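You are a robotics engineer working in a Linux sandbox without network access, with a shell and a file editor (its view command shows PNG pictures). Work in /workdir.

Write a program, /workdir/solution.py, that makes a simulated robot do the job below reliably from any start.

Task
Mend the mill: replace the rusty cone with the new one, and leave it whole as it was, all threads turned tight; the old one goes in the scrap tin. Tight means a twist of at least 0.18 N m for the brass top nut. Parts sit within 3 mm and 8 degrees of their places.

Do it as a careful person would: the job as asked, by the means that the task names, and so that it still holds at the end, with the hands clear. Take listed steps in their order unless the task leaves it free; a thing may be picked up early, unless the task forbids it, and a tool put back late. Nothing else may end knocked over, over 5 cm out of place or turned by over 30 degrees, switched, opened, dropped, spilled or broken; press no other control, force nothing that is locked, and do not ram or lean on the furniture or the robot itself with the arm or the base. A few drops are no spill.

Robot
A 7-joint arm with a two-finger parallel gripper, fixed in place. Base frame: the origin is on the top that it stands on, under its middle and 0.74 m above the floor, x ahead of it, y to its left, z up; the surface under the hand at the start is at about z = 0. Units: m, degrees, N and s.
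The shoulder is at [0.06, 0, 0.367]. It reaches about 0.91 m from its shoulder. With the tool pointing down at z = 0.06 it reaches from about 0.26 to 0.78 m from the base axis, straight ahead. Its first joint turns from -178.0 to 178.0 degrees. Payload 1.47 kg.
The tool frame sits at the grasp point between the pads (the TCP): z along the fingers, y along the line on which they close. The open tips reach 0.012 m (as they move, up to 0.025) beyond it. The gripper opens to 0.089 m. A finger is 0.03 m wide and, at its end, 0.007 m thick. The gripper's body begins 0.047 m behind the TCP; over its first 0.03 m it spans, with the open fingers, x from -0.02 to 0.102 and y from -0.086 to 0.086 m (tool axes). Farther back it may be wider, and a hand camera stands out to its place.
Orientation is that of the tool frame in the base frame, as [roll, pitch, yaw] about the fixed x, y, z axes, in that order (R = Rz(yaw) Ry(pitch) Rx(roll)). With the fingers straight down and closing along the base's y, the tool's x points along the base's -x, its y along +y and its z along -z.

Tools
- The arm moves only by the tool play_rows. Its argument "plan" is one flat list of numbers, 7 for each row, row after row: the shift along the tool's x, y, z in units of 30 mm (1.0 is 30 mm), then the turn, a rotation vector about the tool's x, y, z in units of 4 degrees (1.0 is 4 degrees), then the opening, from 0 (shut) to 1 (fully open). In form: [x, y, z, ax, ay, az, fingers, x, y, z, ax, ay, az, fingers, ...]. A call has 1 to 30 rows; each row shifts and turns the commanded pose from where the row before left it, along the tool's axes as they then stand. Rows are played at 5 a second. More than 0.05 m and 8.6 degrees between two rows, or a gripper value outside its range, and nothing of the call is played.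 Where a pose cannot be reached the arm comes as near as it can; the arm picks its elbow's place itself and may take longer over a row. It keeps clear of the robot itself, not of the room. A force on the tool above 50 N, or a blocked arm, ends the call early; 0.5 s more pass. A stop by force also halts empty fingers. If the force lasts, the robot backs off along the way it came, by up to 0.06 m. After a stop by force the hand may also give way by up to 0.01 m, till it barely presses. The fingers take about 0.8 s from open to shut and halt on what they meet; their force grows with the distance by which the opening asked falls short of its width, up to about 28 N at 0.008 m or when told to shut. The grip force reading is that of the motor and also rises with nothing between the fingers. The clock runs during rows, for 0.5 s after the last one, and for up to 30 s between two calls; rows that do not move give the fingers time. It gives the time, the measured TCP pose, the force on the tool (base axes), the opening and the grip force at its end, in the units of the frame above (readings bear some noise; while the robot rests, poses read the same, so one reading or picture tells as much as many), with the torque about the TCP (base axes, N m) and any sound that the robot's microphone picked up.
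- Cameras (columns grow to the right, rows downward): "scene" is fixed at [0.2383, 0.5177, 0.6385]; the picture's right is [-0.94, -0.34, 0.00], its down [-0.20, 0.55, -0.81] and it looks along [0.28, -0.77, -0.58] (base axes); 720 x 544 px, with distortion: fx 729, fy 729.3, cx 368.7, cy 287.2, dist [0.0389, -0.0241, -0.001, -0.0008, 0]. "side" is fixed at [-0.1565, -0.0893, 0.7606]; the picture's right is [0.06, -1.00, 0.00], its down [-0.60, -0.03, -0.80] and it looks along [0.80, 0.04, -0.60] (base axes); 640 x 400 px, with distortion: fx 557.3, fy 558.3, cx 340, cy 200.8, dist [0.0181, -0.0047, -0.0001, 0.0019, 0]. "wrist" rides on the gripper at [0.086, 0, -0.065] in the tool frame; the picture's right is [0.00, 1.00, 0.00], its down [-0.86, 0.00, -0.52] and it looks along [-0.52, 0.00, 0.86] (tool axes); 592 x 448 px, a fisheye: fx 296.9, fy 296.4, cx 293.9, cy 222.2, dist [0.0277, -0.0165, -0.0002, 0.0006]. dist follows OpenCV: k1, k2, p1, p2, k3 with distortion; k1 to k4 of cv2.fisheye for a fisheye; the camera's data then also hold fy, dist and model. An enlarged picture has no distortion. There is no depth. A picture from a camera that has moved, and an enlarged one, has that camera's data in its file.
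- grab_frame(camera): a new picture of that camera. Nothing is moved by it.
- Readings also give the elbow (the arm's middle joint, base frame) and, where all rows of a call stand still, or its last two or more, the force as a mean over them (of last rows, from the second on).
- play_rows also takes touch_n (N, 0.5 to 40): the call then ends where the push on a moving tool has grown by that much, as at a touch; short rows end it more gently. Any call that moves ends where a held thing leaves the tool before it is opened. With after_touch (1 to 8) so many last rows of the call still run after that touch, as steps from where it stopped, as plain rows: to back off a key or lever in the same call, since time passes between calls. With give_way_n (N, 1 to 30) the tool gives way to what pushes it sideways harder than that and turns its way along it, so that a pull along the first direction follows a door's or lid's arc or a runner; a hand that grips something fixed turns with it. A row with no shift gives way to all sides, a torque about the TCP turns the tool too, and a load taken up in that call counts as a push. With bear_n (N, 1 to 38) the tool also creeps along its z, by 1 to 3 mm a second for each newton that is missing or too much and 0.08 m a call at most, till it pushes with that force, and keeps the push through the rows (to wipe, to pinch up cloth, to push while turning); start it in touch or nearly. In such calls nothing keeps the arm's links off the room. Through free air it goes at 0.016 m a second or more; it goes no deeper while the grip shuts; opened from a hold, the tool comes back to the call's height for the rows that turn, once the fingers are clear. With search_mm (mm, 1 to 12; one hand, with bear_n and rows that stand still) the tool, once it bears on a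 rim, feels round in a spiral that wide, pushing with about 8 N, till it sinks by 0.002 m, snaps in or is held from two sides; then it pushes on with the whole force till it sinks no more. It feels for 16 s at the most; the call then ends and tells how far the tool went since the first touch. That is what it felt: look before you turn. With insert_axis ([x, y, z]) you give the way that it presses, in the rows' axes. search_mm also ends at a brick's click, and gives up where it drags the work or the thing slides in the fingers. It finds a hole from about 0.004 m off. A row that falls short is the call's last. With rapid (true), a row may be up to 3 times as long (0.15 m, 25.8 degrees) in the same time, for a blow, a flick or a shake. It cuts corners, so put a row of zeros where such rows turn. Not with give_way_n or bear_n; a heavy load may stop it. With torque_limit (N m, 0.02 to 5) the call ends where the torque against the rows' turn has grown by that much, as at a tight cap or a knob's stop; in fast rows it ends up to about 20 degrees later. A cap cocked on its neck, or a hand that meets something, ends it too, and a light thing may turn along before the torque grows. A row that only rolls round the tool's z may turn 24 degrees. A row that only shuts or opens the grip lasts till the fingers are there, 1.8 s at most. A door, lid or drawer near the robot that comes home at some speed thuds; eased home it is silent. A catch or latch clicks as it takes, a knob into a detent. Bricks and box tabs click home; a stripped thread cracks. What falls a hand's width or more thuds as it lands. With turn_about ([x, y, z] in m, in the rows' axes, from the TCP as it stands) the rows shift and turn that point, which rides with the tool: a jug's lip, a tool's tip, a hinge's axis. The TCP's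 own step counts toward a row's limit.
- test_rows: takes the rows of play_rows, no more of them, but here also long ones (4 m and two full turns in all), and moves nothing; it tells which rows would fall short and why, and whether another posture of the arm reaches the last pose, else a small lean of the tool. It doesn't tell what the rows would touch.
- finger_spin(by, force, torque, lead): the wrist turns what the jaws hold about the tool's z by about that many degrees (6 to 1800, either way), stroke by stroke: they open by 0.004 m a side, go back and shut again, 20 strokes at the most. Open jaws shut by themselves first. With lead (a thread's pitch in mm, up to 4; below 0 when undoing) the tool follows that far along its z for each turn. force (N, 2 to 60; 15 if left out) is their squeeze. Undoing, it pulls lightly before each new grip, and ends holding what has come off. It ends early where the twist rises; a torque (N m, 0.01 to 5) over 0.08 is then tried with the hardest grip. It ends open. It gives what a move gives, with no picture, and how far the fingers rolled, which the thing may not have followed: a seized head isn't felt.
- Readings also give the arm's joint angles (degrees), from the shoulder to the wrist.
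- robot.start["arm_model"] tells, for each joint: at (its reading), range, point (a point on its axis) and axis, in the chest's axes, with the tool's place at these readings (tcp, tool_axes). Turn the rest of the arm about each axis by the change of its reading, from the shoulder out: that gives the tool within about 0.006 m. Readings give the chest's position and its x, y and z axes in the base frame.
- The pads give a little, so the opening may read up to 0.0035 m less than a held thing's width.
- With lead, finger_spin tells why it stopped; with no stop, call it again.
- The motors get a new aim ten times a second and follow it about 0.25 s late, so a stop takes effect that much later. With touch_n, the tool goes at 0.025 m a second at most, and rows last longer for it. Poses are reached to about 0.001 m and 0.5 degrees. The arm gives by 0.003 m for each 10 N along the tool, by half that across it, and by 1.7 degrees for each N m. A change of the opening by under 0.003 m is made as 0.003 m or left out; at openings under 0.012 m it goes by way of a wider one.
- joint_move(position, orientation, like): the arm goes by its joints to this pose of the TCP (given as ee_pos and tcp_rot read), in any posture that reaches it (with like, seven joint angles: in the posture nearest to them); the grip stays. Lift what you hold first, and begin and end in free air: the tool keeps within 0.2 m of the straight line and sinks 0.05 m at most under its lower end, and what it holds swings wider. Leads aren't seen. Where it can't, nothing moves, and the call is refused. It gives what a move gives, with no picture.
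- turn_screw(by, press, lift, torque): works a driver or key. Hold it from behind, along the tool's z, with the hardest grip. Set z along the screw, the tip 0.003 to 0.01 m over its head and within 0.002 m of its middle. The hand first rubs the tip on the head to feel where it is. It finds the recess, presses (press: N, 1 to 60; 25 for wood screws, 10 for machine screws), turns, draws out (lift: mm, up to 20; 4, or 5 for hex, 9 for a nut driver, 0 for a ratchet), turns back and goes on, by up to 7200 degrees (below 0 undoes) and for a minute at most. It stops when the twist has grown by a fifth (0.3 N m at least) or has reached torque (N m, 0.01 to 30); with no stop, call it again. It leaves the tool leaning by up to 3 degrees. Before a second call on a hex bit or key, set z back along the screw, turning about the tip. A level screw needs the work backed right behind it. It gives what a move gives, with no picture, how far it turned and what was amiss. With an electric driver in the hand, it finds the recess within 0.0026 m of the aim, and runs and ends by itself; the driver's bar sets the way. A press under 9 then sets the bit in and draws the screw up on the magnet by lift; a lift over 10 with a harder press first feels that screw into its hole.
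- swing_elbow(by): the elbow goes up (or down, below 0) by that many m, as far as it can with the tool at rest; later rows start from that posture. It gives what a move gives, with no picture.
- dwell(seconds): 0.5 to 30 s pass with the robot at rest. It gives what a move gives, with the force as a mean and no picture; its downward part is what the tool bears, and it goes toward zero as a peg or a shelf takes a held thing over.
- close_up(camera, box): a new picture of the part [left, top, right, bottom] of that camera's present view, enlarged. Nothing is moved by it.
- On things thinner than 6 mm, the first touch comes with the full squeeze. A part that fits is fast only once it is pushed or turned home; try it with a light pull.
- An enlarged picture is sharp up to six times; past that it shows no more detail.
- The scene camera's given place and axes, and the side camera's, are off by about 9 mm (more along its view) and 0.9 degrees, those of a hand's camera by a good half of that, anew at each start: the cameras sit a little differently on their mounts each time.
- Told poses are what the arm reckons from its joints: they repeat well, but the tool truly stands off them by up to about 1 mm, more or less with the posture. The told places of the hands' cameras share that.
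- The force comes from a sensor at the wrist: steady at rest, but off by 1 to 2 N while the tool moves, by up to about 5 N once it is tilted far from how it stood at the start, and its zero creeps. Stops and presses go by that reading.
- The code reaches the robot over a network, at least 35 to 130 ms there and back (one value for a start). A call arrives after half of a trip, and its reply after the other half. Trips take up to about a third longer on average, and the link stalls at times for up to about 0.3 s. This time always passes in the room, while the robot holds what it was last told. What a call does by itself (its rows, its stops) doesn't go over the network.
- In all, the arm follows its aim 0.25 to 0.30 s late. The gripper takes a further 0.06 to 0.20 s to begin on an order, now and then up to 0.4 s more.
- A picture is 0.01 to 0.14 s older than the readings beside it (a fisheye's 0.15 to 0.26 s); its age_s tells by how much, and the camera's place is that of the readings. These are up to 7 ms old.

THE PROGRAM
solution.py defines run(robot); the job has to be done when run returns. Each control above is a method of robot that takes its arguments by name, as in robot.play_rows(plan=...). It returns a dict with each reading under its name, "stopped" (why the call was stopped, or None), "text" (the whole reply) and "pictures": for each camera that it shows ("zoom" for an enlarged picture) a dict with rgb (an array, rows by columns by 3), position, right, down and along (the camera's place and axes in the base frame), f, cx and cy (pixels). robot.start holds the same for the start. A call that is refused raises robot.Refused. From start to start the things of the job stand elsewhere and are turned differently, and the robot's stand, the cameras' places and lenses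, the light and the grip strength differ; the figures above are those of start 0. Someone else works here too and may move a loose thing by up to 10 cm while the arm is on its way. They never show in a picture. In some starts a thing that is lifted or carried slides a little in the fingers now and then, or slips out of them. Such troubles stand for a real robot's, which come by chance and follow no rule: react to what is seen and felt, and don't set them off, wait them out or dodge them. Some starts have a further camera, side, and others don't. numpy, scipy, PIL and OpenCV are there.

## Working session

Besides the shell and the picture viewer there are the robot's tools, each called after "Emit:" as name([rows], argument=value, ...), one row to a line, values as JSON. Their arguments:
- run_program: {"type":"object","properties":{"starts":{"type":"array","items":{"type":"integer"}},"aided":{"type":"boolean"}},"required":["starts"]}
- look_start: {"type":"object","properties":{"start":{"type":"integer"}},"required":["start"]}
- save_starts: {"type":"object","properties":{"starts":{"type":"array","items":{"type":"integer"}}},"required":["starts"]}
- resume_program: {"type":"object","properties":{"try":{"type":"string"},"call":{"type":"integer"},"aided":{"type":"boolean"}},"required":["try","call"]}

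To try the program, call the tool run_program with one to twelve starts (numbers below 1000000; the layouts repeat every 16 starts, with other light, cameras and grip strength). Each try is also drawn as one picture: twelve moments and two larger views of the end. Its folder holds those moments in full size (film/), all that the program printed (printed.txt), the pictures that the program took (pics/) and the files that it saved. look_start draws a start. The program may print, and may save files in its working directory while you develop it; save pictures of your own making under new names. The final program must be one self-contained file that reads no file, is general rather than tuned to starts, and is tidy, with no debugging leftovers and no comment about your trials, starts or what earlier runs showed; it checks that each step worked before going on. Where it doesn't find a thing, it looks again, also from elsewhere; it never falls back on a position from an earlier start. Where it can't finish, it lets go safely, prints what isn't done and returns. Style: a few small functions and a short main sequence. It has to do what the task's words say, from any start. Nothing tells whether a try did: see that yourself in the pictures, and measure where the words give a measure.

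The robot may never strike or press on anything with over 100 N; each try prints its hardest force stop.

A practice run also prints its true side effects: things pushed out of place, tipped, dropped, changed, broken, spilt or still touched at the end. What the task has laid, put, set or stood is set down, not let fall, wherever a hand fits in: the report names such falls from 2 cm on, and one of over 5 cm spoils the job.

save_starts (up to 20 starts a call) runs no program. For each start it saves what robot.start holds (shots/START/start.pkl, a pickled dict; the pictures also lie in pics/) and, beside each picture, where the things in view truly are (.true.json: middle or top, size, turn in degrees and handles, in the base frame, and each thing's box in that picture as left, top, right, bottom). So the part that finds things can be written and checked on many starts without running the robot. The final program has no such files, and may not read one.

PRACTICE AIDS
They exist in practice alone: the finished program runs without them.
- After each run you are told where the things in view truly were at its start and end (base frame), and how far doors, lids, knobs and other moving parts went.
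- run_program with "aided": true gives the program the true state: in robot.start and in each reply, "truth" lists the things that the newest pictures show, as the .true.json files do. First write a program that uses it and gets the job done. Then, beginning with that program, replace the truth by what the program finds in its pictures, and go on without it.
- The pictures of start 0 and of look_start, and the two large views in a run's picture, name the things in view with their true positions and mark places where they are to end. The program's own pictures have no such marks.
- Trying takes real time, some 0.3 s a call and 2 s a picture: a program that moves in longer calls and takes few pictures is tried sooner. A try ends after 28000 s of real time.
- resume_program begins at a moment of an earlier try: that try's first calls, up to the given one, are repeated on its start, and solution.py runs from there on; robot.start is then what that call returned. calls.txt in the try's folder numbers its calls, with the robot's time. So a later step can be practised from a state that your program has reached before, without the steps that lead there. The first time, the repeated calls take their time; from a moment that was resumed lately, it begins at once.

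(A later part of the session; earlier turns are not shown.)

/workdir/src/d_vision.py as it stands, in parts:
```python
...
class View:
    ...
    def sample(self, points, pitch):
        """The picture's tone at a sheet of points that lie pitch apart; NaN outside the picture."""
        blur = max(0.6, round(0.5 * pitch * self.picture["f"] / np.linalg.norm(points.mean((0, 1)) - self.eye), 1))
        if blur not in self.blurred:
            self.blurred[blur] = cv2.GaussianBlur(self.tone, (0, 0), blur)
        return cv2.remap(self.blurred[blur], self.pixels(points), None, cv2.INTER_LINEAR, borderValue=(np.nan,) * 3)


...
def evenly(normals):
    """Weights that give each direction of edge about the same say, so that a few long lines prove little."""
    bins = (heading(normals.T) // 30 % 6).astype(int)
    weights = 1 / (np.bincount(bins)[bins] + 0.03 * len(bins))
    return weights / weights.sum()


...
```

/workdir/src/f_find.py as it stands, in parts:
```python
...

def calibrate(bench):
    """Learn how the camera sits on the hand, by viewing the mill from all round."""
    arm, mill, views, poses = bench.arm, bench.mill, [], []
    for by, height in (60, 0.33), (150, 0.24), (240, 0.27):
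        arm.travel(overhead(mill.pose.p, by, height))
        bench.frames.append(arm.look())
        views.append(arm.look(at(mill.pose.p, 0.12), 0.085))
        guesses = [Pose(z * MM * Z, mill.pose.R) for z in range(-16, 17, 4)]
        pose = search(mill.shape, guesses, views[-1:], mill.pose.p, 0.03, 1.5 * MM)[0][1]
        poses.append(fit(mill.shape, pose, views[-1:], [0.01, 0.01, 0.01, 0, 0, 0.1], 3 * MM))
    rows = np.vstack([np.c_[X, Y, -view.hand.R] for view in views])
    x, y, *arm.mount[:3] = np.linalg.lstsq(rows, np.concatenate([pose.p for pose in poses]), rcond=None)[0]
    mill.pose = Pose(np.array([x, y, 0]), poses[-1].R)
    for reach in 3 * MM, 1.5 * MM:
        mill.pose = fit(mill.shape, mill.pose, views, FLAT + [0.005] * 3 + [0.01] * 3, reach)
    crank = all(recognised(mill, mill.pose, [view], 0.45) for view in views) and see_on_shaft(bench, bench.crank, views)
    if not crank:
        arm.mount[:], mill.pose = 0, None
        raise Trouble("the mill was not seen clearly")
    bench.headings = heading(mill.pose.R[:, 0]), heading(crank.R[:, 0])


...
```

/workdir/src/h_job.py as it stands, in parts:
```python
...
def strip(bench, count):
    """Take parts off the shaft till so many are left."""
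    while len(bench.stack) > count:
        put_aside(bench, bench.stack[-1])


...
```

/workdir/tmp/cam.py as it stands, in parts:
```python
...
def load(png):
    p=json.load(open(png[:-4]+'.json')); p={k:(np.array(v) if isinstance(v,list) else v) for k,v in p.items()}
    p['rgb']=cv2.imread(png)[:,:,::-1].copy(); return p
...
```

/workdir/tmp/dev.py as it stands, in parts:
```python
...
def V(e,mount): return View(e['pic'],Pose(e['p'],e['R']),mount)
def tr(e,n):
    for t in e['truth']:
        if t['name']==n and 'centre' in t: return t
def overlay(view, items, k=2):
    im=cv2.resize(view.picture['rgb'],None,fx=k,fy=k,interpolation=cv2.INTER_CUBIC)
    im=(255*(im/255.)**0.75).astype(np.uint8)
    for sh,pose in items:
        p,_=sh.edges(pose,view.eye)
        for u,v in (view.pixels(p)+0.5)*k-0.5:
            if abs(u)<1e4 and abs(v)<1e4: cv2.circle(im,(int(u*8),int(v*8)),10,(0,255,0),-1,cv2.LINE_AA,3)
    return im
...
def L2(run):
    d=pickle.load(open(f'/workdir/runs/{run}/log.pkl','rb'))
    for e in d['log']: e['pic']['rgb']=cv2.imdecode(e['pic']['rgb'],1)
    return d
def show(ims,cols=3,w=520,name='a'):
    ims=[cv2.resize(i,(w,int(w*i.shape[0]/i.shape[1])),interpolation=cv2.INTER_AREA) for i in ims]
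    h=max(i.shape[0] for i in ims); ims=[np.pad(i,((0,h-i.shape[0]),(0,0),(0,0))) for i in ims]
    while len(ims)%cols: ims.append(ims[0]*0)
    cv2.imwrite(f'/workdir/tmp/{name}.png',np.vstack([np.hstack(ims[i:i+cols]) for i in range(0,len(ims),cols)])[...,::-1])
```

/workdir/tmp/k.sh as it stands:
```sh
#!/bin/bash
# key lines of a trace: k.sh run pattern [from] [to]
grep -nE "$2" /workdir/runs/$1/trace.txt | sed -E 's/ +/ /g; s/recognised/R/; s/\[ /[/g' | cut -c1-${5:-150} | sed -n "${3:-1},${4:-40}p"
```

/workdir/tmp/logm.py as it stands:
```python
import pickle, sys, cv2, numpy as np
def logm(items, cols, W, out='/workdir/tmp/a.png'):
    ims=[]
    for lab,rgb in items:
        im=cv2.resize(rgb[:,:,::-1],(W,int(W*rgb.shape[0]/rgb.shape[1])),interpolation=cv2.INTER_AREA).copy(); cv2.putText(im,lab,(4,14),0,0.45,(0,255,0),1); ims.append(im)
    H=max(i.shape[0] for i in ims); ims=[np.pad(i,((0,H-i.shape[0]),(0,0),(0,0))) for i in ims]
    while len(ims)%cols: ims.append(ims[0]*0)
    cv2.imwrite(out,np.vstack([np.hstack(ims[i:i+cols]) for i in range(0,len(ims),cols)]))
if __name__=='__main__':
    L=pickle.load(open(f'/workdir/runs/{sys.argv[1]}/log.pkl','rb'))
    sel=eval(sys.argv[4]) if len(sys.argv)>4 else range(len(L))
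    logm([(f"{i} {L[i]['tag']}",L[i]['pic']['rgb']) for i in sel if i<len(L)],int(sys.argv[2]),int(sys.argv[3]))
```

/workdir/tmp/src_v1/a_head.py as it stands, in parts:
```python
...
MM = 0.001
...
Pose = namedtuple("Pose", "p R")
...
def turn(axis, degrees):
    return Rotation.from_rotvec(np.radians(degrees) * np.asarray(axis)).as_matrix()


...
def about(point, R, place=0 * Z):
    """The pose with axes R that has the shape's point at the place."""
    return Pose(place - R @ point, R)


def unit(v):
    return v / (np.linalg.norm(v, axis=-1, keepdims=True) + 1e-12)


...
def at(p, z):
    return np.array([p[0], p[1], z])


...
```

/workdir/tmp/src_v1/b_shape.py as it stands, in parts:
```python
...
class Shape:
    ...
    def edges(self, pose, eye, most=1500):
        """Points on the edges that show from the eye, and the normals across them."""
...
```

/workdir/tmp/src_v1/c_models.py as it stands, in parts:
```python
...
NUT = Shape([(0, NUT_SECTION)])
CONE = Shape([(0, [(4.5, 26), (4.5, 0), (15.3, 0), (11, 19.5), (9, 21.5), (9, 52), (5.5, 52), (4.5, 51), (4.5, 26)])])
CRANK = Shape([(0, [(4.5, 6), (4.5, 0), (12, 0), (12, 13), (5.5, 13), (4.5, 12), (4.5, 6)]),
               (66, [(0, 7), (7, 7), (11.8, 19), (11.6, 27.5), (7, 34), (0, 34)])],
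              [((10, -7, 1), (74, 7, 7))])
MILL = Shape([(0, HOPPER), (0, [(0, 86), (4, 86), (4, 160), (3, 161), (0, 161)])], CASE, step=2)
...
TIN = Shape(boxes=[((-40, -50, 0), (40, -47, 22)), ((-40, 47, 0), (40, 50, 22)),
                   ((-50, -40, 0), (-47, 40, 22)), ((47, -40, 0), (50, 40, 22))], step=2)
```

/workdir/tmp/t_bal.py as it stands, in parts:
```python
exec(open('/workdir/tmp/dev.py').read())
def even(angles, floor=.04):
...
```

```bash
cd /workdir && sed -n '150,173p' runs/014_start15/trace.txt | sed -E 's/ +/ /g' | cut -c1-150; python3 - <<'EOF'
exec(open('tmp/dev.py').read())
ims=[cv2.imread(f)[...,::-1] for f in sorted(glob.glob('shots/15/pics/*.png')) if 'wrist' not in f]
f=sorted(glob.glob('runs/014_start15/film/*')); print(f)
ims+=[cv2.imread(x)[...,::-1] for x in f[-2:]]
show(ims,2,640)
EOF
```

```text
106 pic 43 close_up
 recognised scrap tin False like 0.15 tint [31 35] [ 308.8 -547.1 11. ] y78.6 t0.0 err [101.8 4.9 -0. ] y87 t0
107 pic 44 close_up
 recognised scrap tin False like 0.16 tint [4 5] [ 544.4 -707.7 11. ] y44.0 t0.0 err [ 337.4 -155.7 0. ] y87 t0
108 398s play_r [ -0.1 -499.4 360.6] y-30 l-0 F [-0.5 -0.1 -0.4] w34.3 j [-91 5 -6 105 0 70 113] 
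109 pic 45 grab_frame
110 403s play_r [ 433.7 -249.2 360. ] y30 l-0 F [-0.9 -0.3 -0.2] w34.3 j [-61 -6 27 117 3 68 114] 
111 pic 46 grab_frame
112 pic 47 close_up
 recognised scrap tin False like 0.21 tint [5 8] [ 648.6 -227.2 11. ] y0.2 t0.0 err [441.6 324.8 0. ] y87 t0
113 pic 48 close_up
 recognised scrap tin False like 0.19 tint [4 6] [544.3 -28.3 11. ] y8.4 t0.0 err [337.3 523.7 -0. ] y87 t0
114 pic 49 close_up
 recognised scrap tin False like 0.11 tint [4 7] [533.1 -86.6 11. ] y8.2 t0.0 err [326.1 465.4 -0. ] y87 t0
115 pic 50 close_up
 recognised scrap tin False like 0.29 tint [5 8] [ 619.2 -232.9 11. ] y-5.4 t0.0 err [412.2 319.1 0. ] y87 t0
116 pic 51 close_up
 recognised scrap tin False like 0.15 tint [ 6 10] [ 548.9 -218.6 11. ] y-7.7 t0.0 err [341.9 333.4 -0. ] y87 t0
117 410s play_r [-250.1 -431.6 360.5] y-60 l-0 F [-0.9 0. -0.8] w34.3 j [-104 12 -24 98 5 71 111] 
118 pic 52 grab_frame
119 pic 53 close_up
 recognised scrap tin False like 0.18 tint [13 22] [-178.8 -555.6 11. ] y55.6 t0.0 err [-385.8 -3.6 0. ] y87 t0
120 416s play_r [ 90.6 -247.8 356.8] y-6 l-1 F [-0.8 0.1 -0.7] w34.3 j [-90 -46 6 149 4 77 100] stopped in row 16: the arm was blocked (upper arm on s
!! TROUBLE the arm was stopped: stopped in row 16: the arm was blocked (upper arm on something outside); the commanded pose is now the measured one
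['runs/014_start15/film/00_0s.png', 'runs/014_start15/film/01_20s.png', 'runs/014_start15/film/02_44s.png', 'runs/014_start15/film/03_237s.png', 'runs/014_start15/film/04_280s.png', 'runs/014_start15/film/05_337s.png', 'runs/014_start15/film/06_379s.png', 'runs/014_start15/film/07_454s.png', 'runs/014_start15/film/08_534s.png', 'runs/014_start15/film/09_630s.png', 'runs/014_start15/film/10_745s.png', 'runs/014_start15/film/11_857s.png']
```

View /workdir/tmp/a.png

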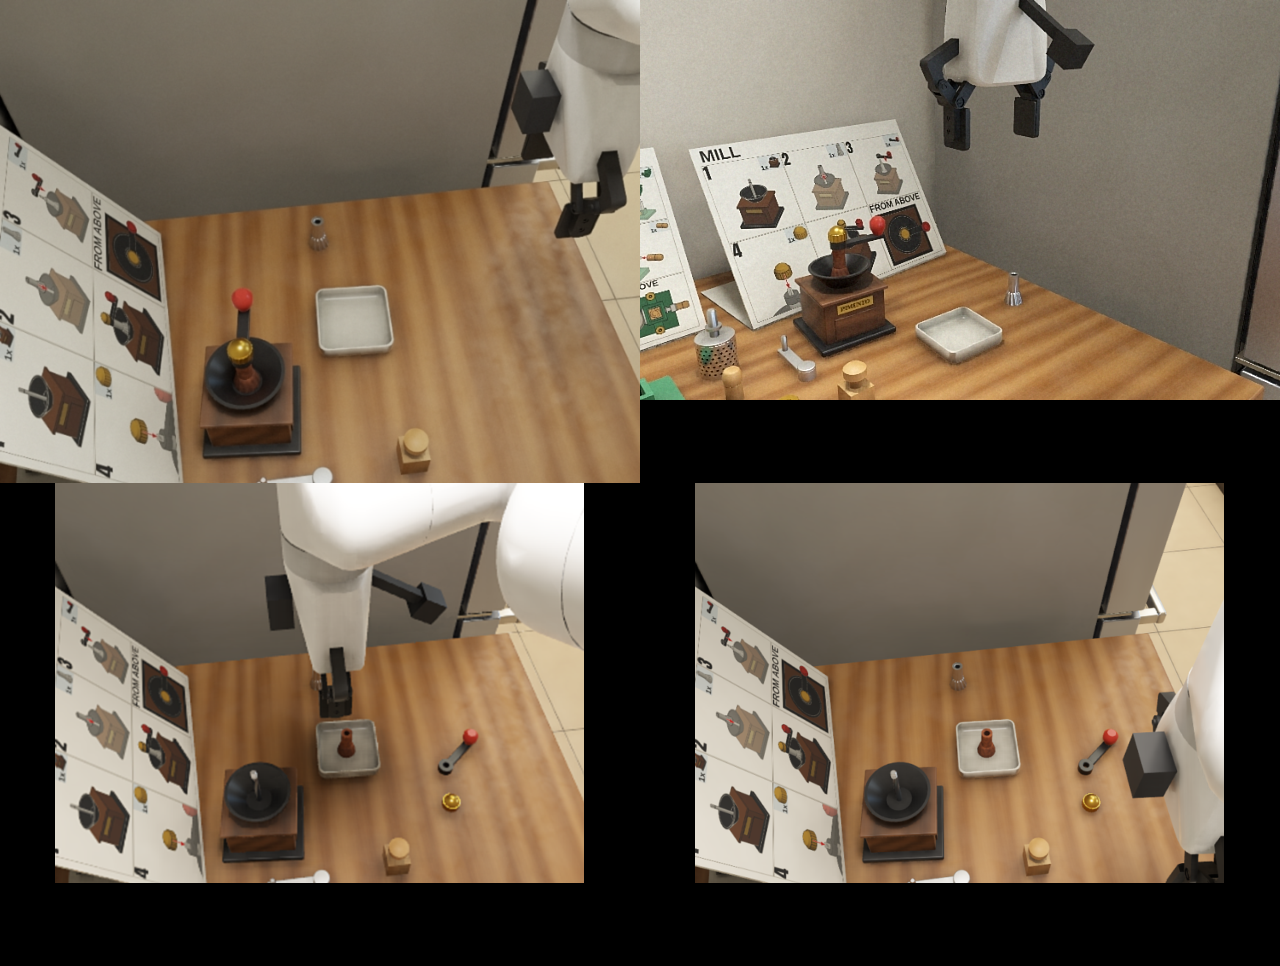

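```bash
cd /workdir && cat > tmp/stat.py <<'EOF'
import re,sys,glob,numpy as np,collections
S=collections.defaultdict(list)
for f in sum([glob.glob(f'/workdir/runs/{p}/trace.txt') for p in sys.argv[1:]],[]):
    for l in open(f):
        m=re.match(r'\s+recognised (.*) (True|False) like (\S+) tint \[(.*?)\].* t(\S+) err \[(.*?)\]',l)
        if m:
            e=np.array(m[6].split(),float); t=np.array(m[4].split(),float)
            S[m[1],'true ' if np.hypot(*e[:2])<12 else 'false'].append((float(m[3]),*t))
        m=re.match(r'\s+(see_on_shaft|see_held) (.*?) (?:True |False )?like (\S+) .*err \[(.*?)\]',l)
        if m:
            e=np.array(m[4].split(),float); S[m[2],m[1]].append((float(m[3]),np.hypot(*e[:2]),abs(e[2])))
np.set_printoptions(precision=2,suppress=True)
for k in sorted(S):
    a=np.array(S[k]); q=lambda c,p:np.percentile(a[:,c],p)
    print(f'{k[0]:11s}{k[1]:13s}n{len(a):4d} like',q(0,[0,5,50,95,100]),q(1,[0,50,100]),q(2,[0,50,100]))
EOF
python3 tmp/stat.py '014*'; tmp/k.sh 014_start15 'tin' 1 8; tmp/k.sh 014_start6 'top nut (T|l)|!!|== r' 1 30
```

```text
crank      false        n  28 like [0.16 0.31 0.45 0.68 0.71] [ 3.  27.5 46. ] [ 4. 36. 80.]
crank      see_held     n   8 like [0.14 0.25 0.68 0.78 0.79] [  0.2    0.76 313.64] [ 0.   0.2 84.3]
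crank      see_on_shaft n  17 like [0.36 0.37 0.59 0.7  0.71] [0.6  1.22 2.51] [0.  0.3 8. ]
crank      true         n  13 like [0.37 0.44 0.88 0.92 0.92] [26. 52. 92.] [ 6. 12. 30.]
mill       false        n   9 like [0.14 0.16 0.25 0.37 0.37] [-36.   8.  22.] [ 9. 18. 30.]
mill       true         n  74 like [0.3  0.54 0.74 0.84 0.88] [ 2.  9. 13.] [ 4.  7. 10.]
new cone   false        n 213 like [0.1  0.21 0.34 0.56 0.94] [-34.   9.  54.] [ 0. 20. 97.]
new cone   see_held     n   2 like [0.61 0.62 0.67 0.72 0.73] [0.32 0.7  1.08] [0.   0.35 0.7 ]
new cone   see_on_shaft n   2 like [0.51 0.51 0.53 0.54 0.54] [0.81 1.01 1.22] [0.1 0.3 0.5]
new cone   true         n  15 like [0.59 0.61 0.69 0.76 0.77] [10. 24. 33.] [11. 27. 47.]
rusty cone false        n  31 like [0.18 0.2  0.32 0.7  0.75] [ 3. 27. 92.] [ 2. 19. 49.]
rusty cone see_held     n   6 like [0.49 0.53 0.66 0.72 0.72] [0.2  0.34 1.77] [0.2 0.9 1.7]
rusty cone see_on_shaft n  10 like [0.48 0.52 0.62 0.67 0.67] [0.45 1.06 1.73] [0.   0.25 1.  ]
rusty cone true         n  12 like [0.87 0.87 0.9  0.91 0.92] [43. 47. 49.] [28. 29. 31.]
scrap tin  false        n 127 like [0.05 0.09 0.17 0.29 0.49] [-42.   5.  34.] [ 4.  9. 42.]
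scrap tin  true         n  43 like [0.23 0.25 0.39 0.55 0.6 ] [1. 5. 8.] [ 5.  8. 12.]
top nut    false        n 154 like [0.17 0.24 0.5  0.75 0.82] [-28.  18.  44.] [ 0.  39.5 97. ]
top nut    see_held     n  15 like [0.23 0.24 0.34 0.75 0.76] [  0.14  62.92 234.62] [  0.1 159.8 224.6]
top nut    see_on_shaft n   7 like [0.66 0.67 0.79 0.82 0.82] [0.3  1.08 1.84] [0.3 0.7 1.6]
top nut    true         n  34 like [0.26 0.29 0.66 0.92 0.94] [10. 26. 55.] [ 43.  85. 116.]
6: R mill True like 0.59 tint [9 8] [350.8 -448.1 86.1] y85.1 t0.0 err [-0.2 -9.1 5.1] y-95 t0
8: R scrap tin True like 0.55 tint [4 7] [205.8 -560.5 11. ] y87.8 t0.0 err [-1.2 -8.5 -0. ] y87 t0
10: R new cone True like 0.74 tint [24 27] [237.3 -711.5 26. ] y4.0 t0.0 err [-1.7 -8.5 0. ] y-60 t0
21: R mill True like 0.76 tint [11 6] [351.9 -439.4 86.1] y84.5 t0.0 err [0.9 -0.4 5.1] y-95 t0
22: R mill True like 0.62 tint [9 8] [351.9 -439.4 86.1] y84.5 t0.0 err [0.9 -0.4 5.1] y-95 t0
23: R mill True like 0.78 tint [10 7] [351.9 -439.4 86.1] y84.5 t0.0 err [0.9 -0.4 5.1] y-95 t0
30: R mill True like 0.68 tint [9 8] [351.9 -439.5 86.1] y84.4 t0.0 err [0.9 -0.5 5.1] y-95 t0
57: R top nut True like 0.92 tint [24 80] [60.1 -435.7 10.6] y38.0 t0.0 err [0.1 0.3 -0.4] y118 t0
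49: see_on_shaft top nut like 0.82 dz0.5 [342.7 -512.2 162.1] y0.0 t0.0 err [0.7 -1.2 1.1] y-88 t0
61:!! EMULATED DROP
62:!! TROUBLE the part slipped out of the fingers
71: R top nut True like 0.77 tint [21 85] [210.9 -230.4 10.6] y-8.0 t0.0 err [45.9 216.6 -2.4] y-11 t90
114:!! EMULATED DROP
115:!! TROUBLE the part slipped out of the fingers
144:== rummage rusty cone
212:!! EMULATED DROP
213:!! TROUBLE the part slipped out of the fingers
290: R top nut True like 0.62 tint [29 86] [216.1 -237.1 10.6] y-8.0 t0.0 err [51.1 209.9 -2.4] y-11 t90
293: R top nut True like 0.66 tint [29 86] [215.9 -236.7 10.6] y-12.0 t0.0 err [50.9 210.3 -2.4] y-11 t90
296: R top nut True like 0.61 tint [25 88] [221.1 -236.3 10.6] y-20.0 t0.0 err [56.1 210.7 -2.4] y-11 t90
300: R top nut True like 0.55 tint [27 88] [213.9 -229. 10.6] y-28.0 t0.0 err [48.9 218. -2.4] y-11 t90
304: R top nut True like 0.61 tint [25 88] [220.4 -237.4 10.6] y-36.0 t0.0 err [55.4 209.6 -2.4] y-11 t90
308: R top nut True like 0.50 tint [27 87] [214.4 -229.6 10.6] y-40.0 t0.0 err [49.4 217.4 -2.4] y-11 t90
312: R top nut True like 0.60 tint [25 87] [219.8 -236.1 10.6] y-48.0 t0.0 err [54.8 210.9 -2.4] y-11 t90
316: R top nut True like 0.57 tint [24 83] [211. -244.1 10.6] y-48.0 t0.0 err [46. 202.9 -2.4] y-11 t90
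317:!! TROUBLE the top nut does not stay put
329: R top nut True like 0.70 tint [29 87] [215.6 -235.2 10.6] y-44.0 t0.0 err [50.6 211.8 -2.4] y-11 t90
332: R top nut True like 0.68 tint [29 85] [214.8 -236.6 10.6] y-40.0 t0.0 err [49.8 210.4 -2.4] y-11 t90
335: R top nut True like 0.61 tint [25 88] [219.9 -235.6 10.6] y-36.0 t0.0 err [54.9 211.4 -2.4] y-11 t90
339: R top nut True like 0.62 tint [29 86] [205.1 -234.1 10.6] y-40.0 t0.0 err [40.1 212.9 -2.4] y-11 t90
343: R top nut True like 0.61 tint [24 88] [220.6 -234.7 10.6] y-32.0 t0.0 err [55.6 212.3 -2.4] y-11 t90
347: R top nut True like 0.53 tint [27 87] [214.7 -229.7 10.6] y-40.0 t0.0 err [49.7 217.3 -2.4] y-11 t90
350: R top nut True like 0.54 tint [28 86] [216.4 -230.4 10.6] y-40.0 t0.0 err [51.4 216.6 -2.4] y-11 t90
363:!! TROUBLE the top nut did not go on the shaft
384: R top nut True like 0.80 tint [10 79] [152.7 -231.7 10.6] y-8.0 t0.0 err [-12.3 215.3 -2.4] y-11 t90
387: R top nut True like 0.63 tint [30 84] [152.3 -235.2 10.6] y-8.0 t0.0 err [-12.7 211.8 -2.4] y-11 t90
390: R top nut True like 0.65 tint [30 84] [153.3 -235. 10.6] y-12.0 t0.0 err [-11.7 212. -2.4] y-11 t90
399: R top nut True like 0.60 tint [29 86] [147.3 -234.6 10.6] y-16.0 t0.0 err [-17.7 212.4 -2.4] y-11 t90
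```

```bash
cd /workdir && cat > tmp/t_like.py <<'EOF'
exec(open('/workdir/tmp/dev.py').read())
import collections
from multiprocessing import Pool
SH={'mill':MILL,'scrap tin':TIN,'new cone':CONE,'rusty cone':CONE,'crank':CRANK,'top nut':NUT}
def raw(shape,pose,view):
    points, normals = shape.edges(pose, view.eye)
    ways = np.stack([normals, np.cross(normals, unit(view.eye - points))], 1) * 0.5 * MM
    slopes = view.sample(points[:, None] + ways, 0.6 * MM) - view.sample(points[:, None] - ways, 0.6 * MM)
    across, along = np.mean(slopes ** 2, -1).T
    return (across - along) / (across + along + 0.02 ** 2), normals, points
def one(run):
    d=L2(run); out=[]; k=None; cal=False
    for l in open(f'/workdir/runs/{run}/trace.txt'):
        m=re.match(r'\d+ pic (\d+)',l)
        if m: k=int(m[1]); fresh=True
        if 'calibrate' in l: cal=True
        m=re.match(r'\s+recognised (.*) (True|False) like (\S+) tint \[(.*?)\] \[(.*?)\] y(\S+) t(\S+) err \[(.*?)\]',l)
        if m and m[1]!='mill':
            sh=SH[m[1]]; t=float(m[7]); yaw=float(m[6])
            if sh is CRANK and t>1: continue
            R=turn(Z,yaw+(180 if t>90 else 0))@turn(Y,t)
            if abs(t-90)<1: continue
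            pose=about(sh.middle,R,np.array(m[5].split(),float)*MM)
            v=V(d['log'][k],d['mount'] if cal else np.zeros(6))
            s,n,p=raw(sh,pose,v); w=evenly(n); ok=np.isfinite(s)
            bal=np.nansum(s*w)/max(ok@w,.7); plain=np.nansum(s)/max(ok.sum(),.7*len(s))
            if abs(bal-float(m[3]))>.05: continue
            e=np.array(m[8].split(),float)
            out.append((m[1],np.hypot(*e[:2])<12,t,bal,plain,run,k,np.array(m[4].split(),float),np.linalg.norm(v.eye-pose.p),tuple(pose)))
    return out
if __name__=='__main__':
    R=sum(Pool(6).map(one,[os.path.basename(x) for x in glob.glob('/workdir/runs/014*')]),[])
    pickle.dump(R,open('/workdir/tmp/like.pkl','wb'))
    S=collections.defaultdict(list)
    for r in R: S[r[0],r[1],r[2]>1].append((r[3],r[4],min(r[3],r[4])))
    for k in sorted(S):
        a=np.array(S[k]); print(k,len(a),*[np.percentile(a[:,c],[0,10,50] if k[1] else [50,90,100]) for c in range(3)])
    F=sorted([r for r in R if not r[1] and r[0] in('new cone','rusty cone','crank')],key=lambda r:-min(r[3],r[4]))
    T=sorted([r for r in R if r[1] and r[0] in('top nut','scrap tin','crank')],key=lambda r:r[4])
    seen=set(); ims=[]; D={}
    for r in [x for x in F if not (x[0],x[5],round(x[9][0][0],2)) in seen and not seen.add((x[0],x[5],round(x[9][0][0],2)))][:8]+T[:4]:
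        d=D.setdefault(r[5],L2(r[5])); print(r[0],r[1],r[2],'%.2f %.2f'%r[3:5],r[5],r[6],r[7],'%.2f'%r[8])
        ims.append(overlay(V(d['log'][r[6]],d['mount']),[(SH[r[0]],Pose(*r[9]))],1))
    show(ims,4,350)
EOF
python3 tmp/t_like.py 2>&1 | sed 's/np.True_/T/; s/np.False_/F/'
```

```text
('crank', F, False) 6 [0.43 0.47 0.48] [0.4  0.43 0.45] [0.39 0.41 0.42]
('crank', T, False) 10 [0.83 0.85 0.88] [0.83 0.85 0.89] [0.83 0.85 0.88]
('new cone', F, False) 89 [0.31 0.51 0.94] [0.35 0.57 0.94] [0.31 0.51 0.94]
('new cone', F, True) 120 [0.37 0.53 0.61] [0.37 0.58 0.66] [0.35 0.53 0.61]
('new cone', T, False) 15 [0.59 0.61 0.68] [0.56 0.59 0.67] [0.56 0.59 0.66]
('rusty cone', F, False) 8 [0.64 0.74 0.74] [0.62 0.74 0.74] [0.62 0.74 0.74]
('rusty cone', F, True) 23 [0.29 0.43 0.45] [0.26 0.5  0.58] [0.26 0.37 0.44]
('rusty cone', T, False) 12 [0.86 0.87 0.89] [0.83 0.84 0.87] [0.83 0.84 0.87]
('scrap tin', F, False) 127 [0.18 0.28 0.48] [0.15 0.27 0.55] [0.14 0.27 0.48]
('scrap tin', T, False) 43 [0.23 0.26 0.39] [0.28 0.31 0.5 ] [0.23 0.26 0.39]
('top nut', F, False) 87 [0.62 0.73 0.81] [0.62 0.75 0.82] [0.62 0.73 0.81]
('top nut', F, True) 10 [0.38 0.47 0.55] [0.39 0.54 0.57] [0.37 0.47 0.55]
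('top nut', T, False) 22 [0.28 0.29 0.73] [0.26 0.31 0.73] [0.26 0.29 0.72]
new cone False 0.0 0.94 0.94 014_start7 82 [19. 62.] 0.42
rusty cone False 0.0 0.74 0.74 014_start7 59 [16. 13.] 0.43
new cone False 180.0 0.61 0.61 014_start7 117 [0. 2.] 0.38
new cone False 0.0 0.56 0.61 014_start11 286 [19. 31.] 0.44
new cone False 0.0 0.56 0.56 014_start7 79 [17. 25.] 0.42
new cone False 180.0 0.55 0.61 014_start1 84 [ 0. 10.] 0.38
new cone False 0.0 0.54 0.59 014_start11 29 [17. 29.] 0.43
new cone False 0.0 0.53 0.58 014_start11 195 [ 8. 10.] 0.43
top nut True 0.0 0.28 0.26 014_start6 142 [54. 96.] 0.17
scrap tin True 0.0 0.29 0.28 014_start15 155 [4. 6.] 0.52
top nut True 0.0 0.29 0.29 014_start6 145 [ 55. 102.] 0.17
scrap tin True 0.0 0.29 0.29 014_start15 173 [4. 7.] 0.52
```

View /workdir/tmp/a.png

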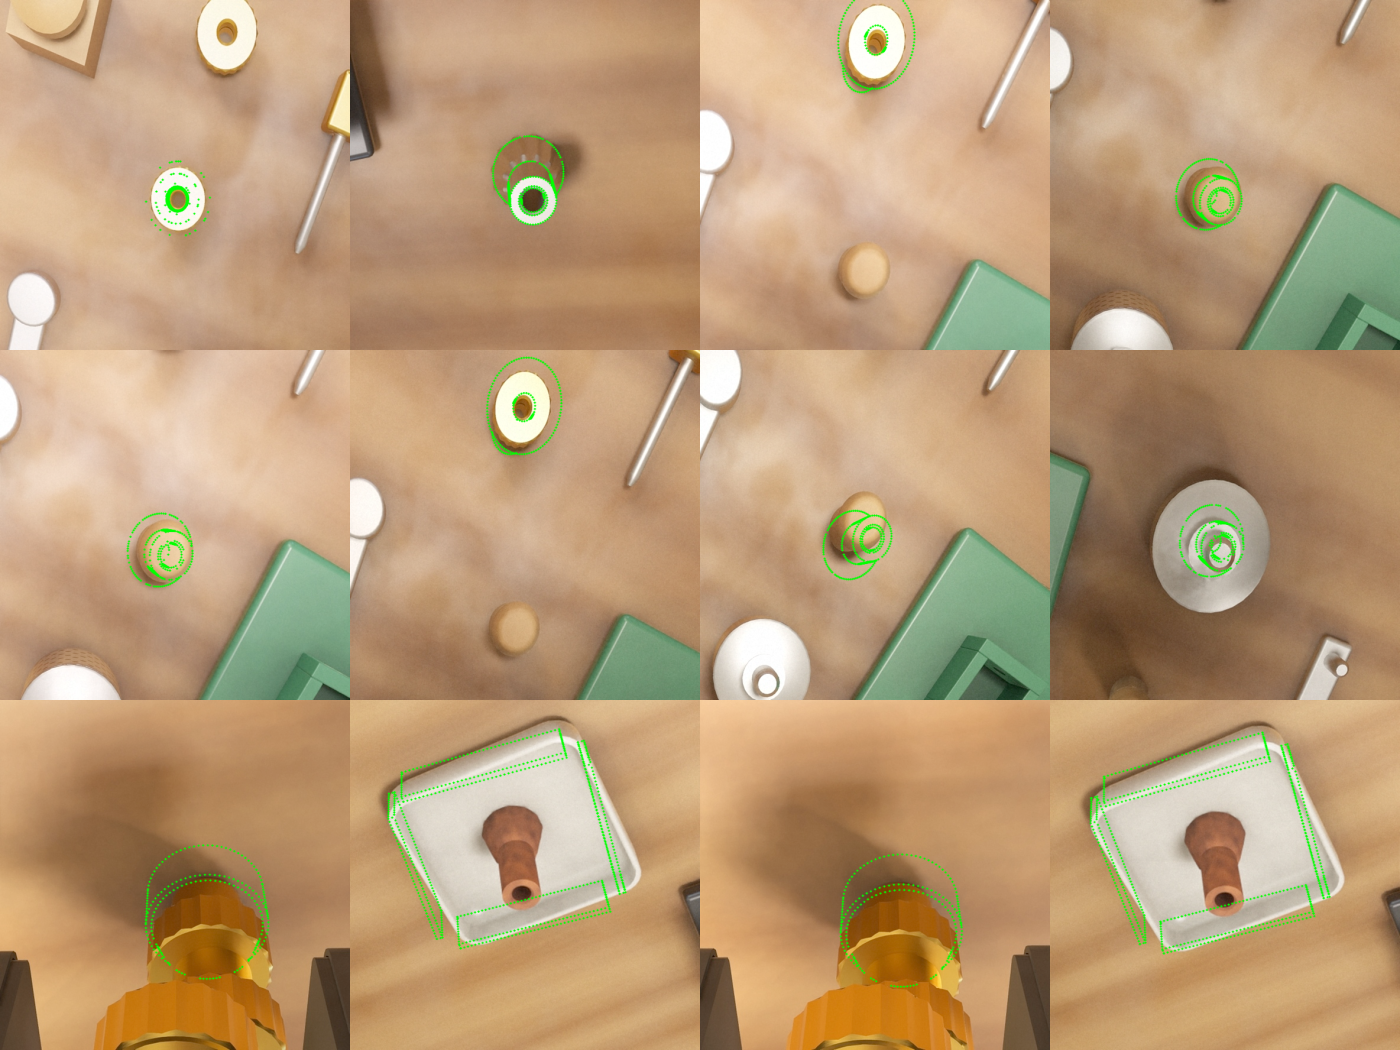

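```bash
cd /workdir && python3 - <<'EOF'
exec(open('tmp/dev.py').read())
ims=[]
for run in '014_start15','014_start5','014_start7':
    d=L2(run); k=None; n=0
    for l in open(f'runs/{run}/trace.txt'):
        m=re.match(r'\d+ pic (\d+)',l)
        if m: k=int(m[1])
        if 'recognised scrap tin' in l and d['log'][k]['p'][2]<.26 and n<2:
            e=d['log'][k]; t=tr(e,'scrap tin')
            if not t: continue
            n+=1; print(run,k,l.strip()[:120],t['size'])
            ims.append(overlay(V(e,d['mount']),[(TIN,Pose(at(t['centre'],0),turn(Z,t['yaw'])))],1))
show(ims,3,520)
EOF
```

```text
014_start15 30 recognised scrap tin True like 0.40 tint [4 6] [ 200.2 -553.9   11. ] y80.2 t0.0 err [-6.8 -1.9 -0. ] y87 t0 [0.1, 0.1, 0.022]
014_start15 31 recognised scrap tin True like 0.43 tint [4 6] [ 207.  -552.1   11. ] y86.6 t0.0 err [ 0.  -0.1  0. ] y87 t0 [0.1, 0.1, 0.022]
014_start5 24 recognised scrap tin True like 0.54 tint [1 6] [ 441.1 -165.9   11. ] y71.1 t0.0 err [ 1.1 -1.9  0. ] y68 t0 [0.1, 0.1, 0.022]
014_start5 27 recognised scrap tin True like 0.55 tint [1 6] [ 440.  -166.1   11. ] y71.6 t0.0 err [ 0.  -2.1  0. ] y68 t0 [0.1, 0.1, 0.022]
014_start7 71 recognised scrap tin True like 0.48 tint [6 6] [ 178.4 -511.    11. ] y46.4 t0.0 err [-2.6 -2.  -0. ] y46 t0 [0.1, 0.1, 0.022]
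014_start7 72 recognised scrap tin True like 0.44 tint [6 6] [ 178.5 -510.6   11. ] y46.4 t0.0 err [-2.5 -1.6 -0. ] y46 t0 [0.1, 0.1, 0.022]
```

View /workdir/tmp/a.png

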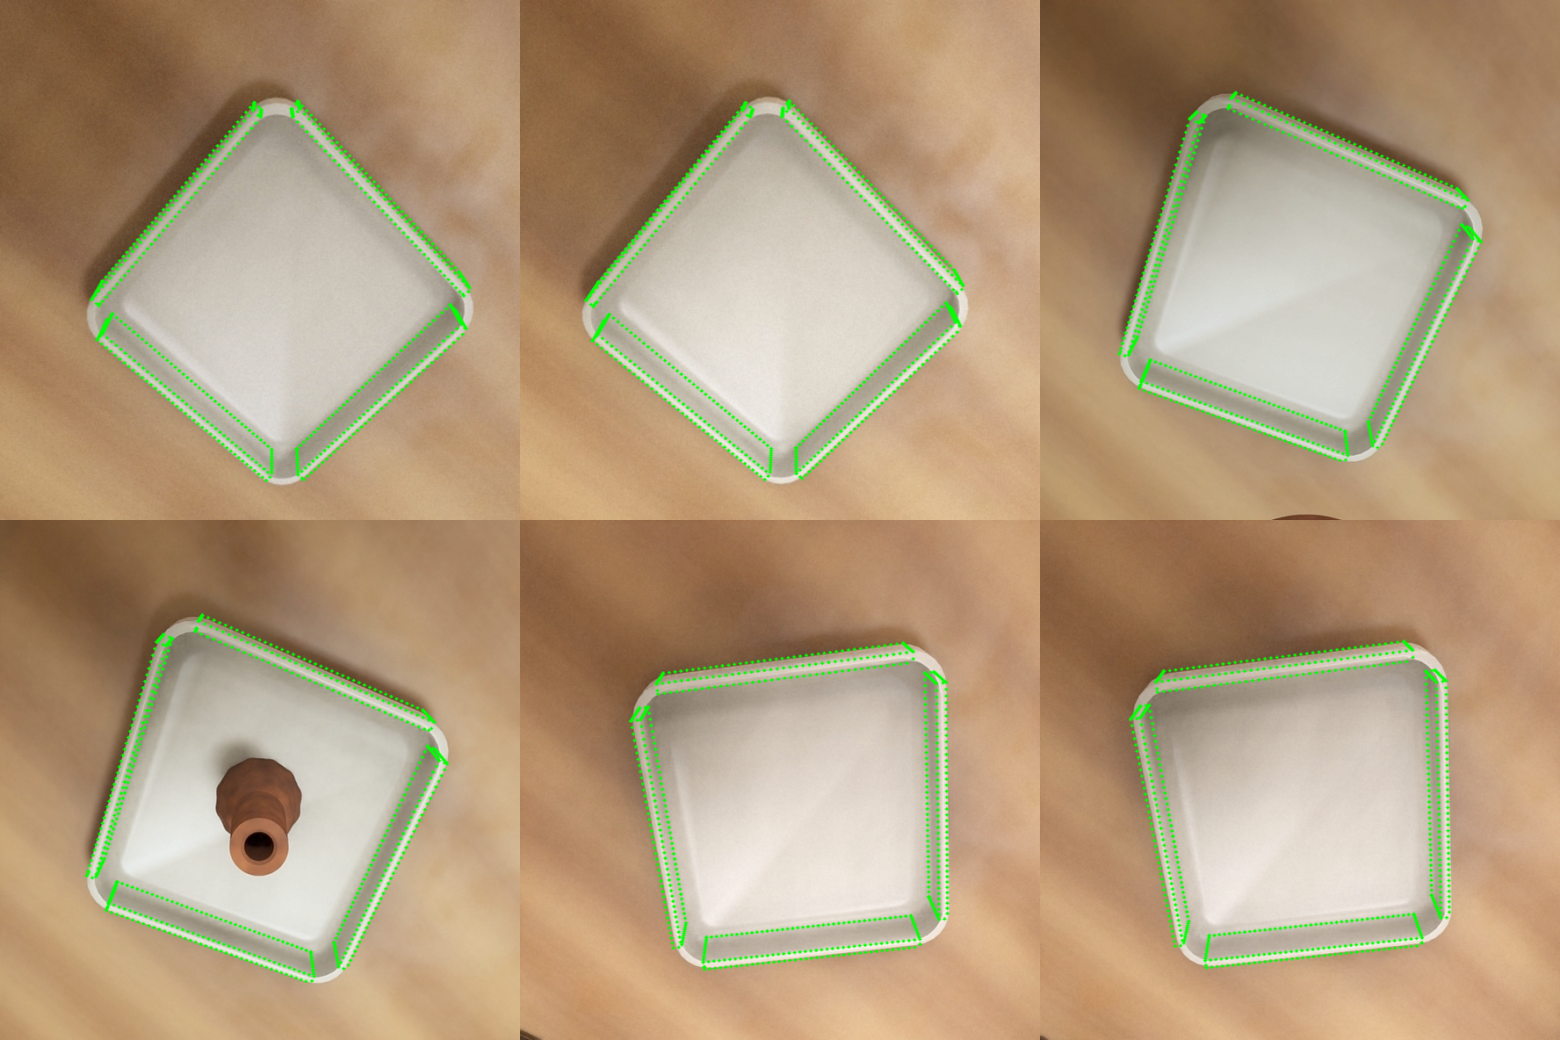

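```bash
cd /workdir && python3 - <<'EOF'
exec(open('tmp/dev.py').read())
ims=[]
for n in 1,5,6,7,11,15:
    d=pickle.load(open(f'runs/014_start{n}/log.pkl','rb')); r=d['room']
    im=np.zeros(r.shape+(3,),np.uint8); im[...,1]=np.where(r>0,np.clip(80+r*1500,0,255),0); im[...,0]=np.where(r<=0,np.clip(200+r*4000,0,255),0)
    T={t['name']+str(i if 'thumb' in t['name'] else ''):t['centre'] for e in d['log'][:12] for i,t in enumerate(e['truth']) if 'centre' in t}
    for c in T.values(): cv2.circle(im,(int((c[1]+.9)/.004),int((c[0]+.9)/.004)),2,(255,255,255),-1)
    cv2.circle(im,(225,240),8,(0,0,255),-1)
    ims.append(im[120:,:340][::-1,::-1].copy())
show(ims,3,450)
EOF
```

```text
(no output)
```

View /workdir/tmp/a.png

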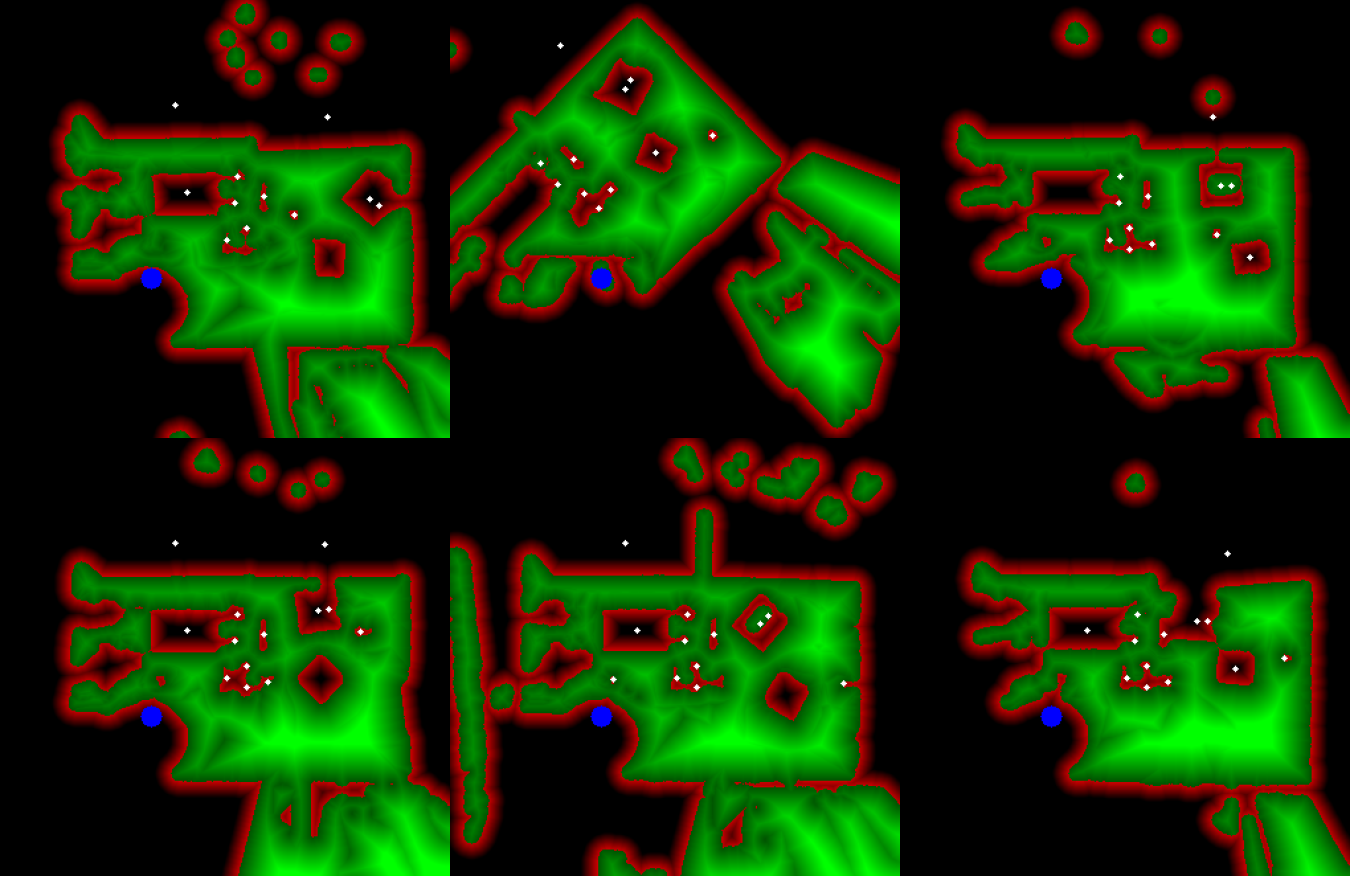

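```bash
cd /workdir && tmp/k.sh 014_start11 '!!|== (r|p|s)|True|see_|stopped' 8 62 165 | sed 's/tint \[[0-9 -]*\]//; s/stopped in row/STOP/; s/ j \[.*\] / /'
```

```text
101:== put_aside top nut
104: R mill True like 0.67  [342.7 -479.3 86.1] y49.9 t0.0 err [1.7 0.7 5.1] y-40 t0
109: see_on_shaft top nut like 0.66 dz1.0 [342.7 -479.3 162.6] y-0.0 t0.0 err [1.7 0.7 1.6] y-40 t0
119:== set_down
121:!! EMULATED DROP
122:!! TROUBLE the part slipped out of the fingers
125:76 266s play_r [341.8 -479.6 250.8] y-49 l-0 F [-0.7 -0.1 0. ] w0.0 STOP 3: the held thing left the tool
126:!! TROUBLE the part slipped out of the fingers
135: R top nut True like 0.73  [210.8 -278.7 10.6] y4.0 t0.0 err [-126.2 194.3 -158.4] y153 t0
137:== put_aside crank
140: R mill True like 0.51  [339.1 -471.7 80.5] y50.7 t0.0 err [2.1 1.3 -0.5] y-39 t0
143: R mill True like 0.52  [339.2 -471.8 80.5] y50.7 t0.0 err [2.2 1.2 -0.5] y-39 t0
148: see_on_shaft crank like 0.50 dz2.4 [365.4 -493.5 152.9] y-39.7 t7.5 err [1.4 0.5 0.9] y-39 t7
154:== set_down
157: see_held crank False like 0.14 [-0.6 0. 26. ] lean 7.4 err [-303. 81. 84.3] y-39 t7
160:101 327s play_r touch_n=3 [-8.8 -393.9 26.8] y-196 l-7 F [-0.7 0.1 0.4] w26.4 STOP 3: the force on the tool changed by as 
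190:== rummage crank
193: R mill True like 0.62  [338.6 -471.7 80.5] y50.4 t0.0 err [1.6 1.3 -0.5] y-40 t0
201: see_on_shaft crank like 0.59 dz1.3 [364.8 -493.4 152. ] y-39.6 t7.4 err [0.8 0.6 -0. ] y-39 t7
204: R crank True like 0.64  [365.4 -493.6 152. ] y-39.4 t7.4 err [1.4 0.4 -0. ] y-39 t7
205:== put_aside crank
208: R mill True like 0.65  [338.7 -471.7 80.5] y50.5 t0.0 err [1.7 1.3 -0.5] y-40 t0
213: see_on_shaft crank like 0.63 dz2.5 [365. -493.3 153. ] y-39.6 t7.6 err [1. 0.7 1. ] y-39 t7
219:== set_down
221:!! EMULATED DROP
222:!! TROUBLE the part slipped out of the fingers
251:== rummage crank
254: R mill True like 0.73  [338.7 -471.8 80.5] y50.2 t0.0 err [1.7 1.2 -0.5] y-40 t0
262: see_on_shaft crank like 0.14 dzNone None 
273: R crank True like 0.48  [444.1 -605.4 12. ] y71.2 t90.0 err [-1.9 3.6 -1. ] y69 t76
275:== scrap rusty cone
278: R mill True like 0.75  [338.8 -471.9 80.5] y50.5 t0.0 err [1.8 1.1 -0.5] y-40 t0
283: see_on_shaft rusty cone like 0.58 dz1.0 [338.7 -471.7 113. ] y0.0 t0.0 err [1.7 0.3 1. ] y-39 t0
291: R scrap tin True like 0.57  [131.9 -554.3 11. ] y60.3 t0.0 err [1.9 0.7 -0. ] y-30 t0
294: R scrap tin True like 0.55  [131.6 -554.5 11. ] y60.3 t0.0 err [1.6 0.5 -0. ] y-30 t0
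295:== set_down
298: see_held rusty cone True like 0.64 [-1.4 -0. 51. ] lean 1.0 err [1.3 1.2 1.1] y-148 t0
301:194 538s play_r touch_n=3 [132.7 -555.1 56. ] y33 l0 F [-0.5 -0.1 0.2] w17.3 STOP 2: the force on the tool changed by as much
306: R rusty cone True like 0.91  [134.2 -554.9 30. ] y-101.4 t0.0 err [2.2 0.1 0. ] y-148 t0
310: R scrap tin True like 0.39  [131.6 -554.6 11. ] y60.3 t0.0 err [1.6 0.4 -0. ] y-30 t0
313: R rusty cone True like 0.91  [133.6 -554.6 30. ] y-93.4 t0.0 err [1.6 0.4 0. ] y-148 t0
314:== put_on new cone
322: R new cone True like 0.45  [154.1 -285. 26. ] y172.0 t180.0 err [-5.9 445. -0. ] y32 t0
323:!! TROUBLE the fingers cannot get at the new cone
331: R new cone True like 0.45  [154.1 -285.5 26. ] y172.0 t180.0 err [-5.9 444.5 -0. ] y32 t0
333:== put_on new cone
335:!! TROUBLE the fingers cannot get at the new cone
364:== rummage new cone
367: R mill True like 0.82  [338.7 -471.8 80.5] y50.4 t0.0 err [1.7 1.2 -0.5] y-40 t0
375: see_on_shaft new cone like 0.04 dzNone None 
388: R new cone True like 0.46  [373.2 -250.5 26. ] y4.0 t0.0 err [213.2 479.5 -0. ] y32 t0
390:== put_on new cone
400: R new cone True like 0.51  [291.5 -247.8 26. ] y4.0 t0.0 err [131.5 482.2 0. ] y32 t0
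421: R new cone True like 0.47  [370.9 -263.4 26. ] y172.0 t180.0 err [210.9 466.6 -0. ] y32 t0
422:!! TROUBLE the fingers cannot get at the new cone
```

```bash
cd /workdir && tmp/k.sh 014_start7 '!!|== (r|p|s)|cone True|see_|stopped' 11 30 165 | sed 's/tint \[[0-9 -]*\]//; s/stopped in row/STOP/; s/ j \[.*\] / /'; echo;  tmp/k.sh 014_start5 '!!|== (r|p|s)|(cone|nut|crank) True|see_' 1 60 165 | sed 's/tint \[[0-9 -]*\]//' | grep -A12 DROP
```

```text
103: see_held crank True like 0.79 [-0.7 0. 26. ] lean 6.6 err [-0.6 0.2 0.3] y-14 t8
106:74 315s play_r touch_n=3 [9.8 -395.1 26.5] y-194 l-6 F [-0.2 0.7 1. ] w22.9 STOP 2: the force on the tool changed by as mu
112:== scrap rusty cone
120: see_on_shaft rusty cone like 0.57 dz0.0 [379.7 -499.5 112. ] y0.0 t0.0 err [-0.3 1.5 0. ] y-82 t0
126:!! EMULATED DROP
127:!! TROUBLE the part slipped out of the fingers
147: R rusty cone True like 0.75  [317.2 -630.6 26. ] y8.0 t0.0 err [-62.8 -129.6 -86. ] y-85 t0
149:== scrap rusty cone
162: R rusty cone True like 0.46  [504.3 -625.3 12.1] y80.5 t97.0 err [124.3 -124.3 -99.9] y-85 t0
163:!! TROUBLE the fingers cannot get at the rusty cone
192:== rummage rusty cone
203: see_on_shaft rusty cone like 0.59 dz0.7 [379.2 -499.8 112.7] y-0.0 t0.0 err [-0.8 1.2 0.7] y-85 t0
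205:== scrap rusty cone
213: see_on_shaft rusty cone like 0.60 dz0.3 [379.3 -499.8 112.3] y-0.0 t0.0 err [-0.7 1.2 0.3] y-85 t0
225:== set_down
228: see_held rusty cone True like 0.49 [-0.2 -0.1 50.9] lean 0.1 err [0.7 0.6 -0.2] y-166 t0
231:156 460s play_r touch_n=3 [178.2 -512. 55. ] y40 l-0 F [-0.5 -0.2 0.6] w17.7 STOP 2: the force on the tool changed by as mu
236: R rusty cone True like 0.89  [177.2 -511.8 30. ] y-80.7 t0.0 err [-0.8 1.2 0. ] y-166 t0
243: R rusty cone True like 0.87  [177.7 -512. 30. ] y-84.7 t0.0 err [-0.3 1. 0. ] y-166 t0
244:== put_on new cone

136:!! EMULATED DROP
137:!! TROUBLE the part slipped out of the fingers
145: R new cone True like 0.67  [532.3 -255.5 26. ] y-4.0 t0.0 err [-0.7 -0.5 -0. ] y32 t0
147:== put_on new cone
151: R new cone True like 0.69  [532. -255.2 26. ] y-12.0 t0.0 err [-1. -0.2 -0. ] y32 t0
154: R new cone True like 0.68  [531.9 -255.8 26. ] y-20.0 t0.0 err [-1.1 -0.8 0. ] y32 t0
165: see_held new cone True like 0.61 [1.1 0.1 53.2] lean -1.3 err [-0.6 0.9 -0.7] y-14 t0
178: see_on_shaft new cone like 0.51 dz0.1 [632.3 -72.4 112.1] y0.0 t0.0 err [-0.7 -0.4 0.1] y-14 t0
179:== put_on crank
183: R crank True like 0.88  [332.9 -307.2 17. ] y-153.3 t0.0 err [-0.1 -0.2 -0. ] y-153 t0
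187: R crank True like 0.84  [332.8 -306.6 17. ] y-153.3 t0.0 err [-0.2 0.4 0. ] y-153 t0
198: see_held crank True like 0.68 [-0.1 0. 25.8] lean -0.2 err [-1.2 -0.8 -0.1] y-29 t0
205: see_held crank True like 0.44 [-0.2 -0. 25.6] lean 0.9 err [-0.9 -1. 0. ] y-28 t0
```

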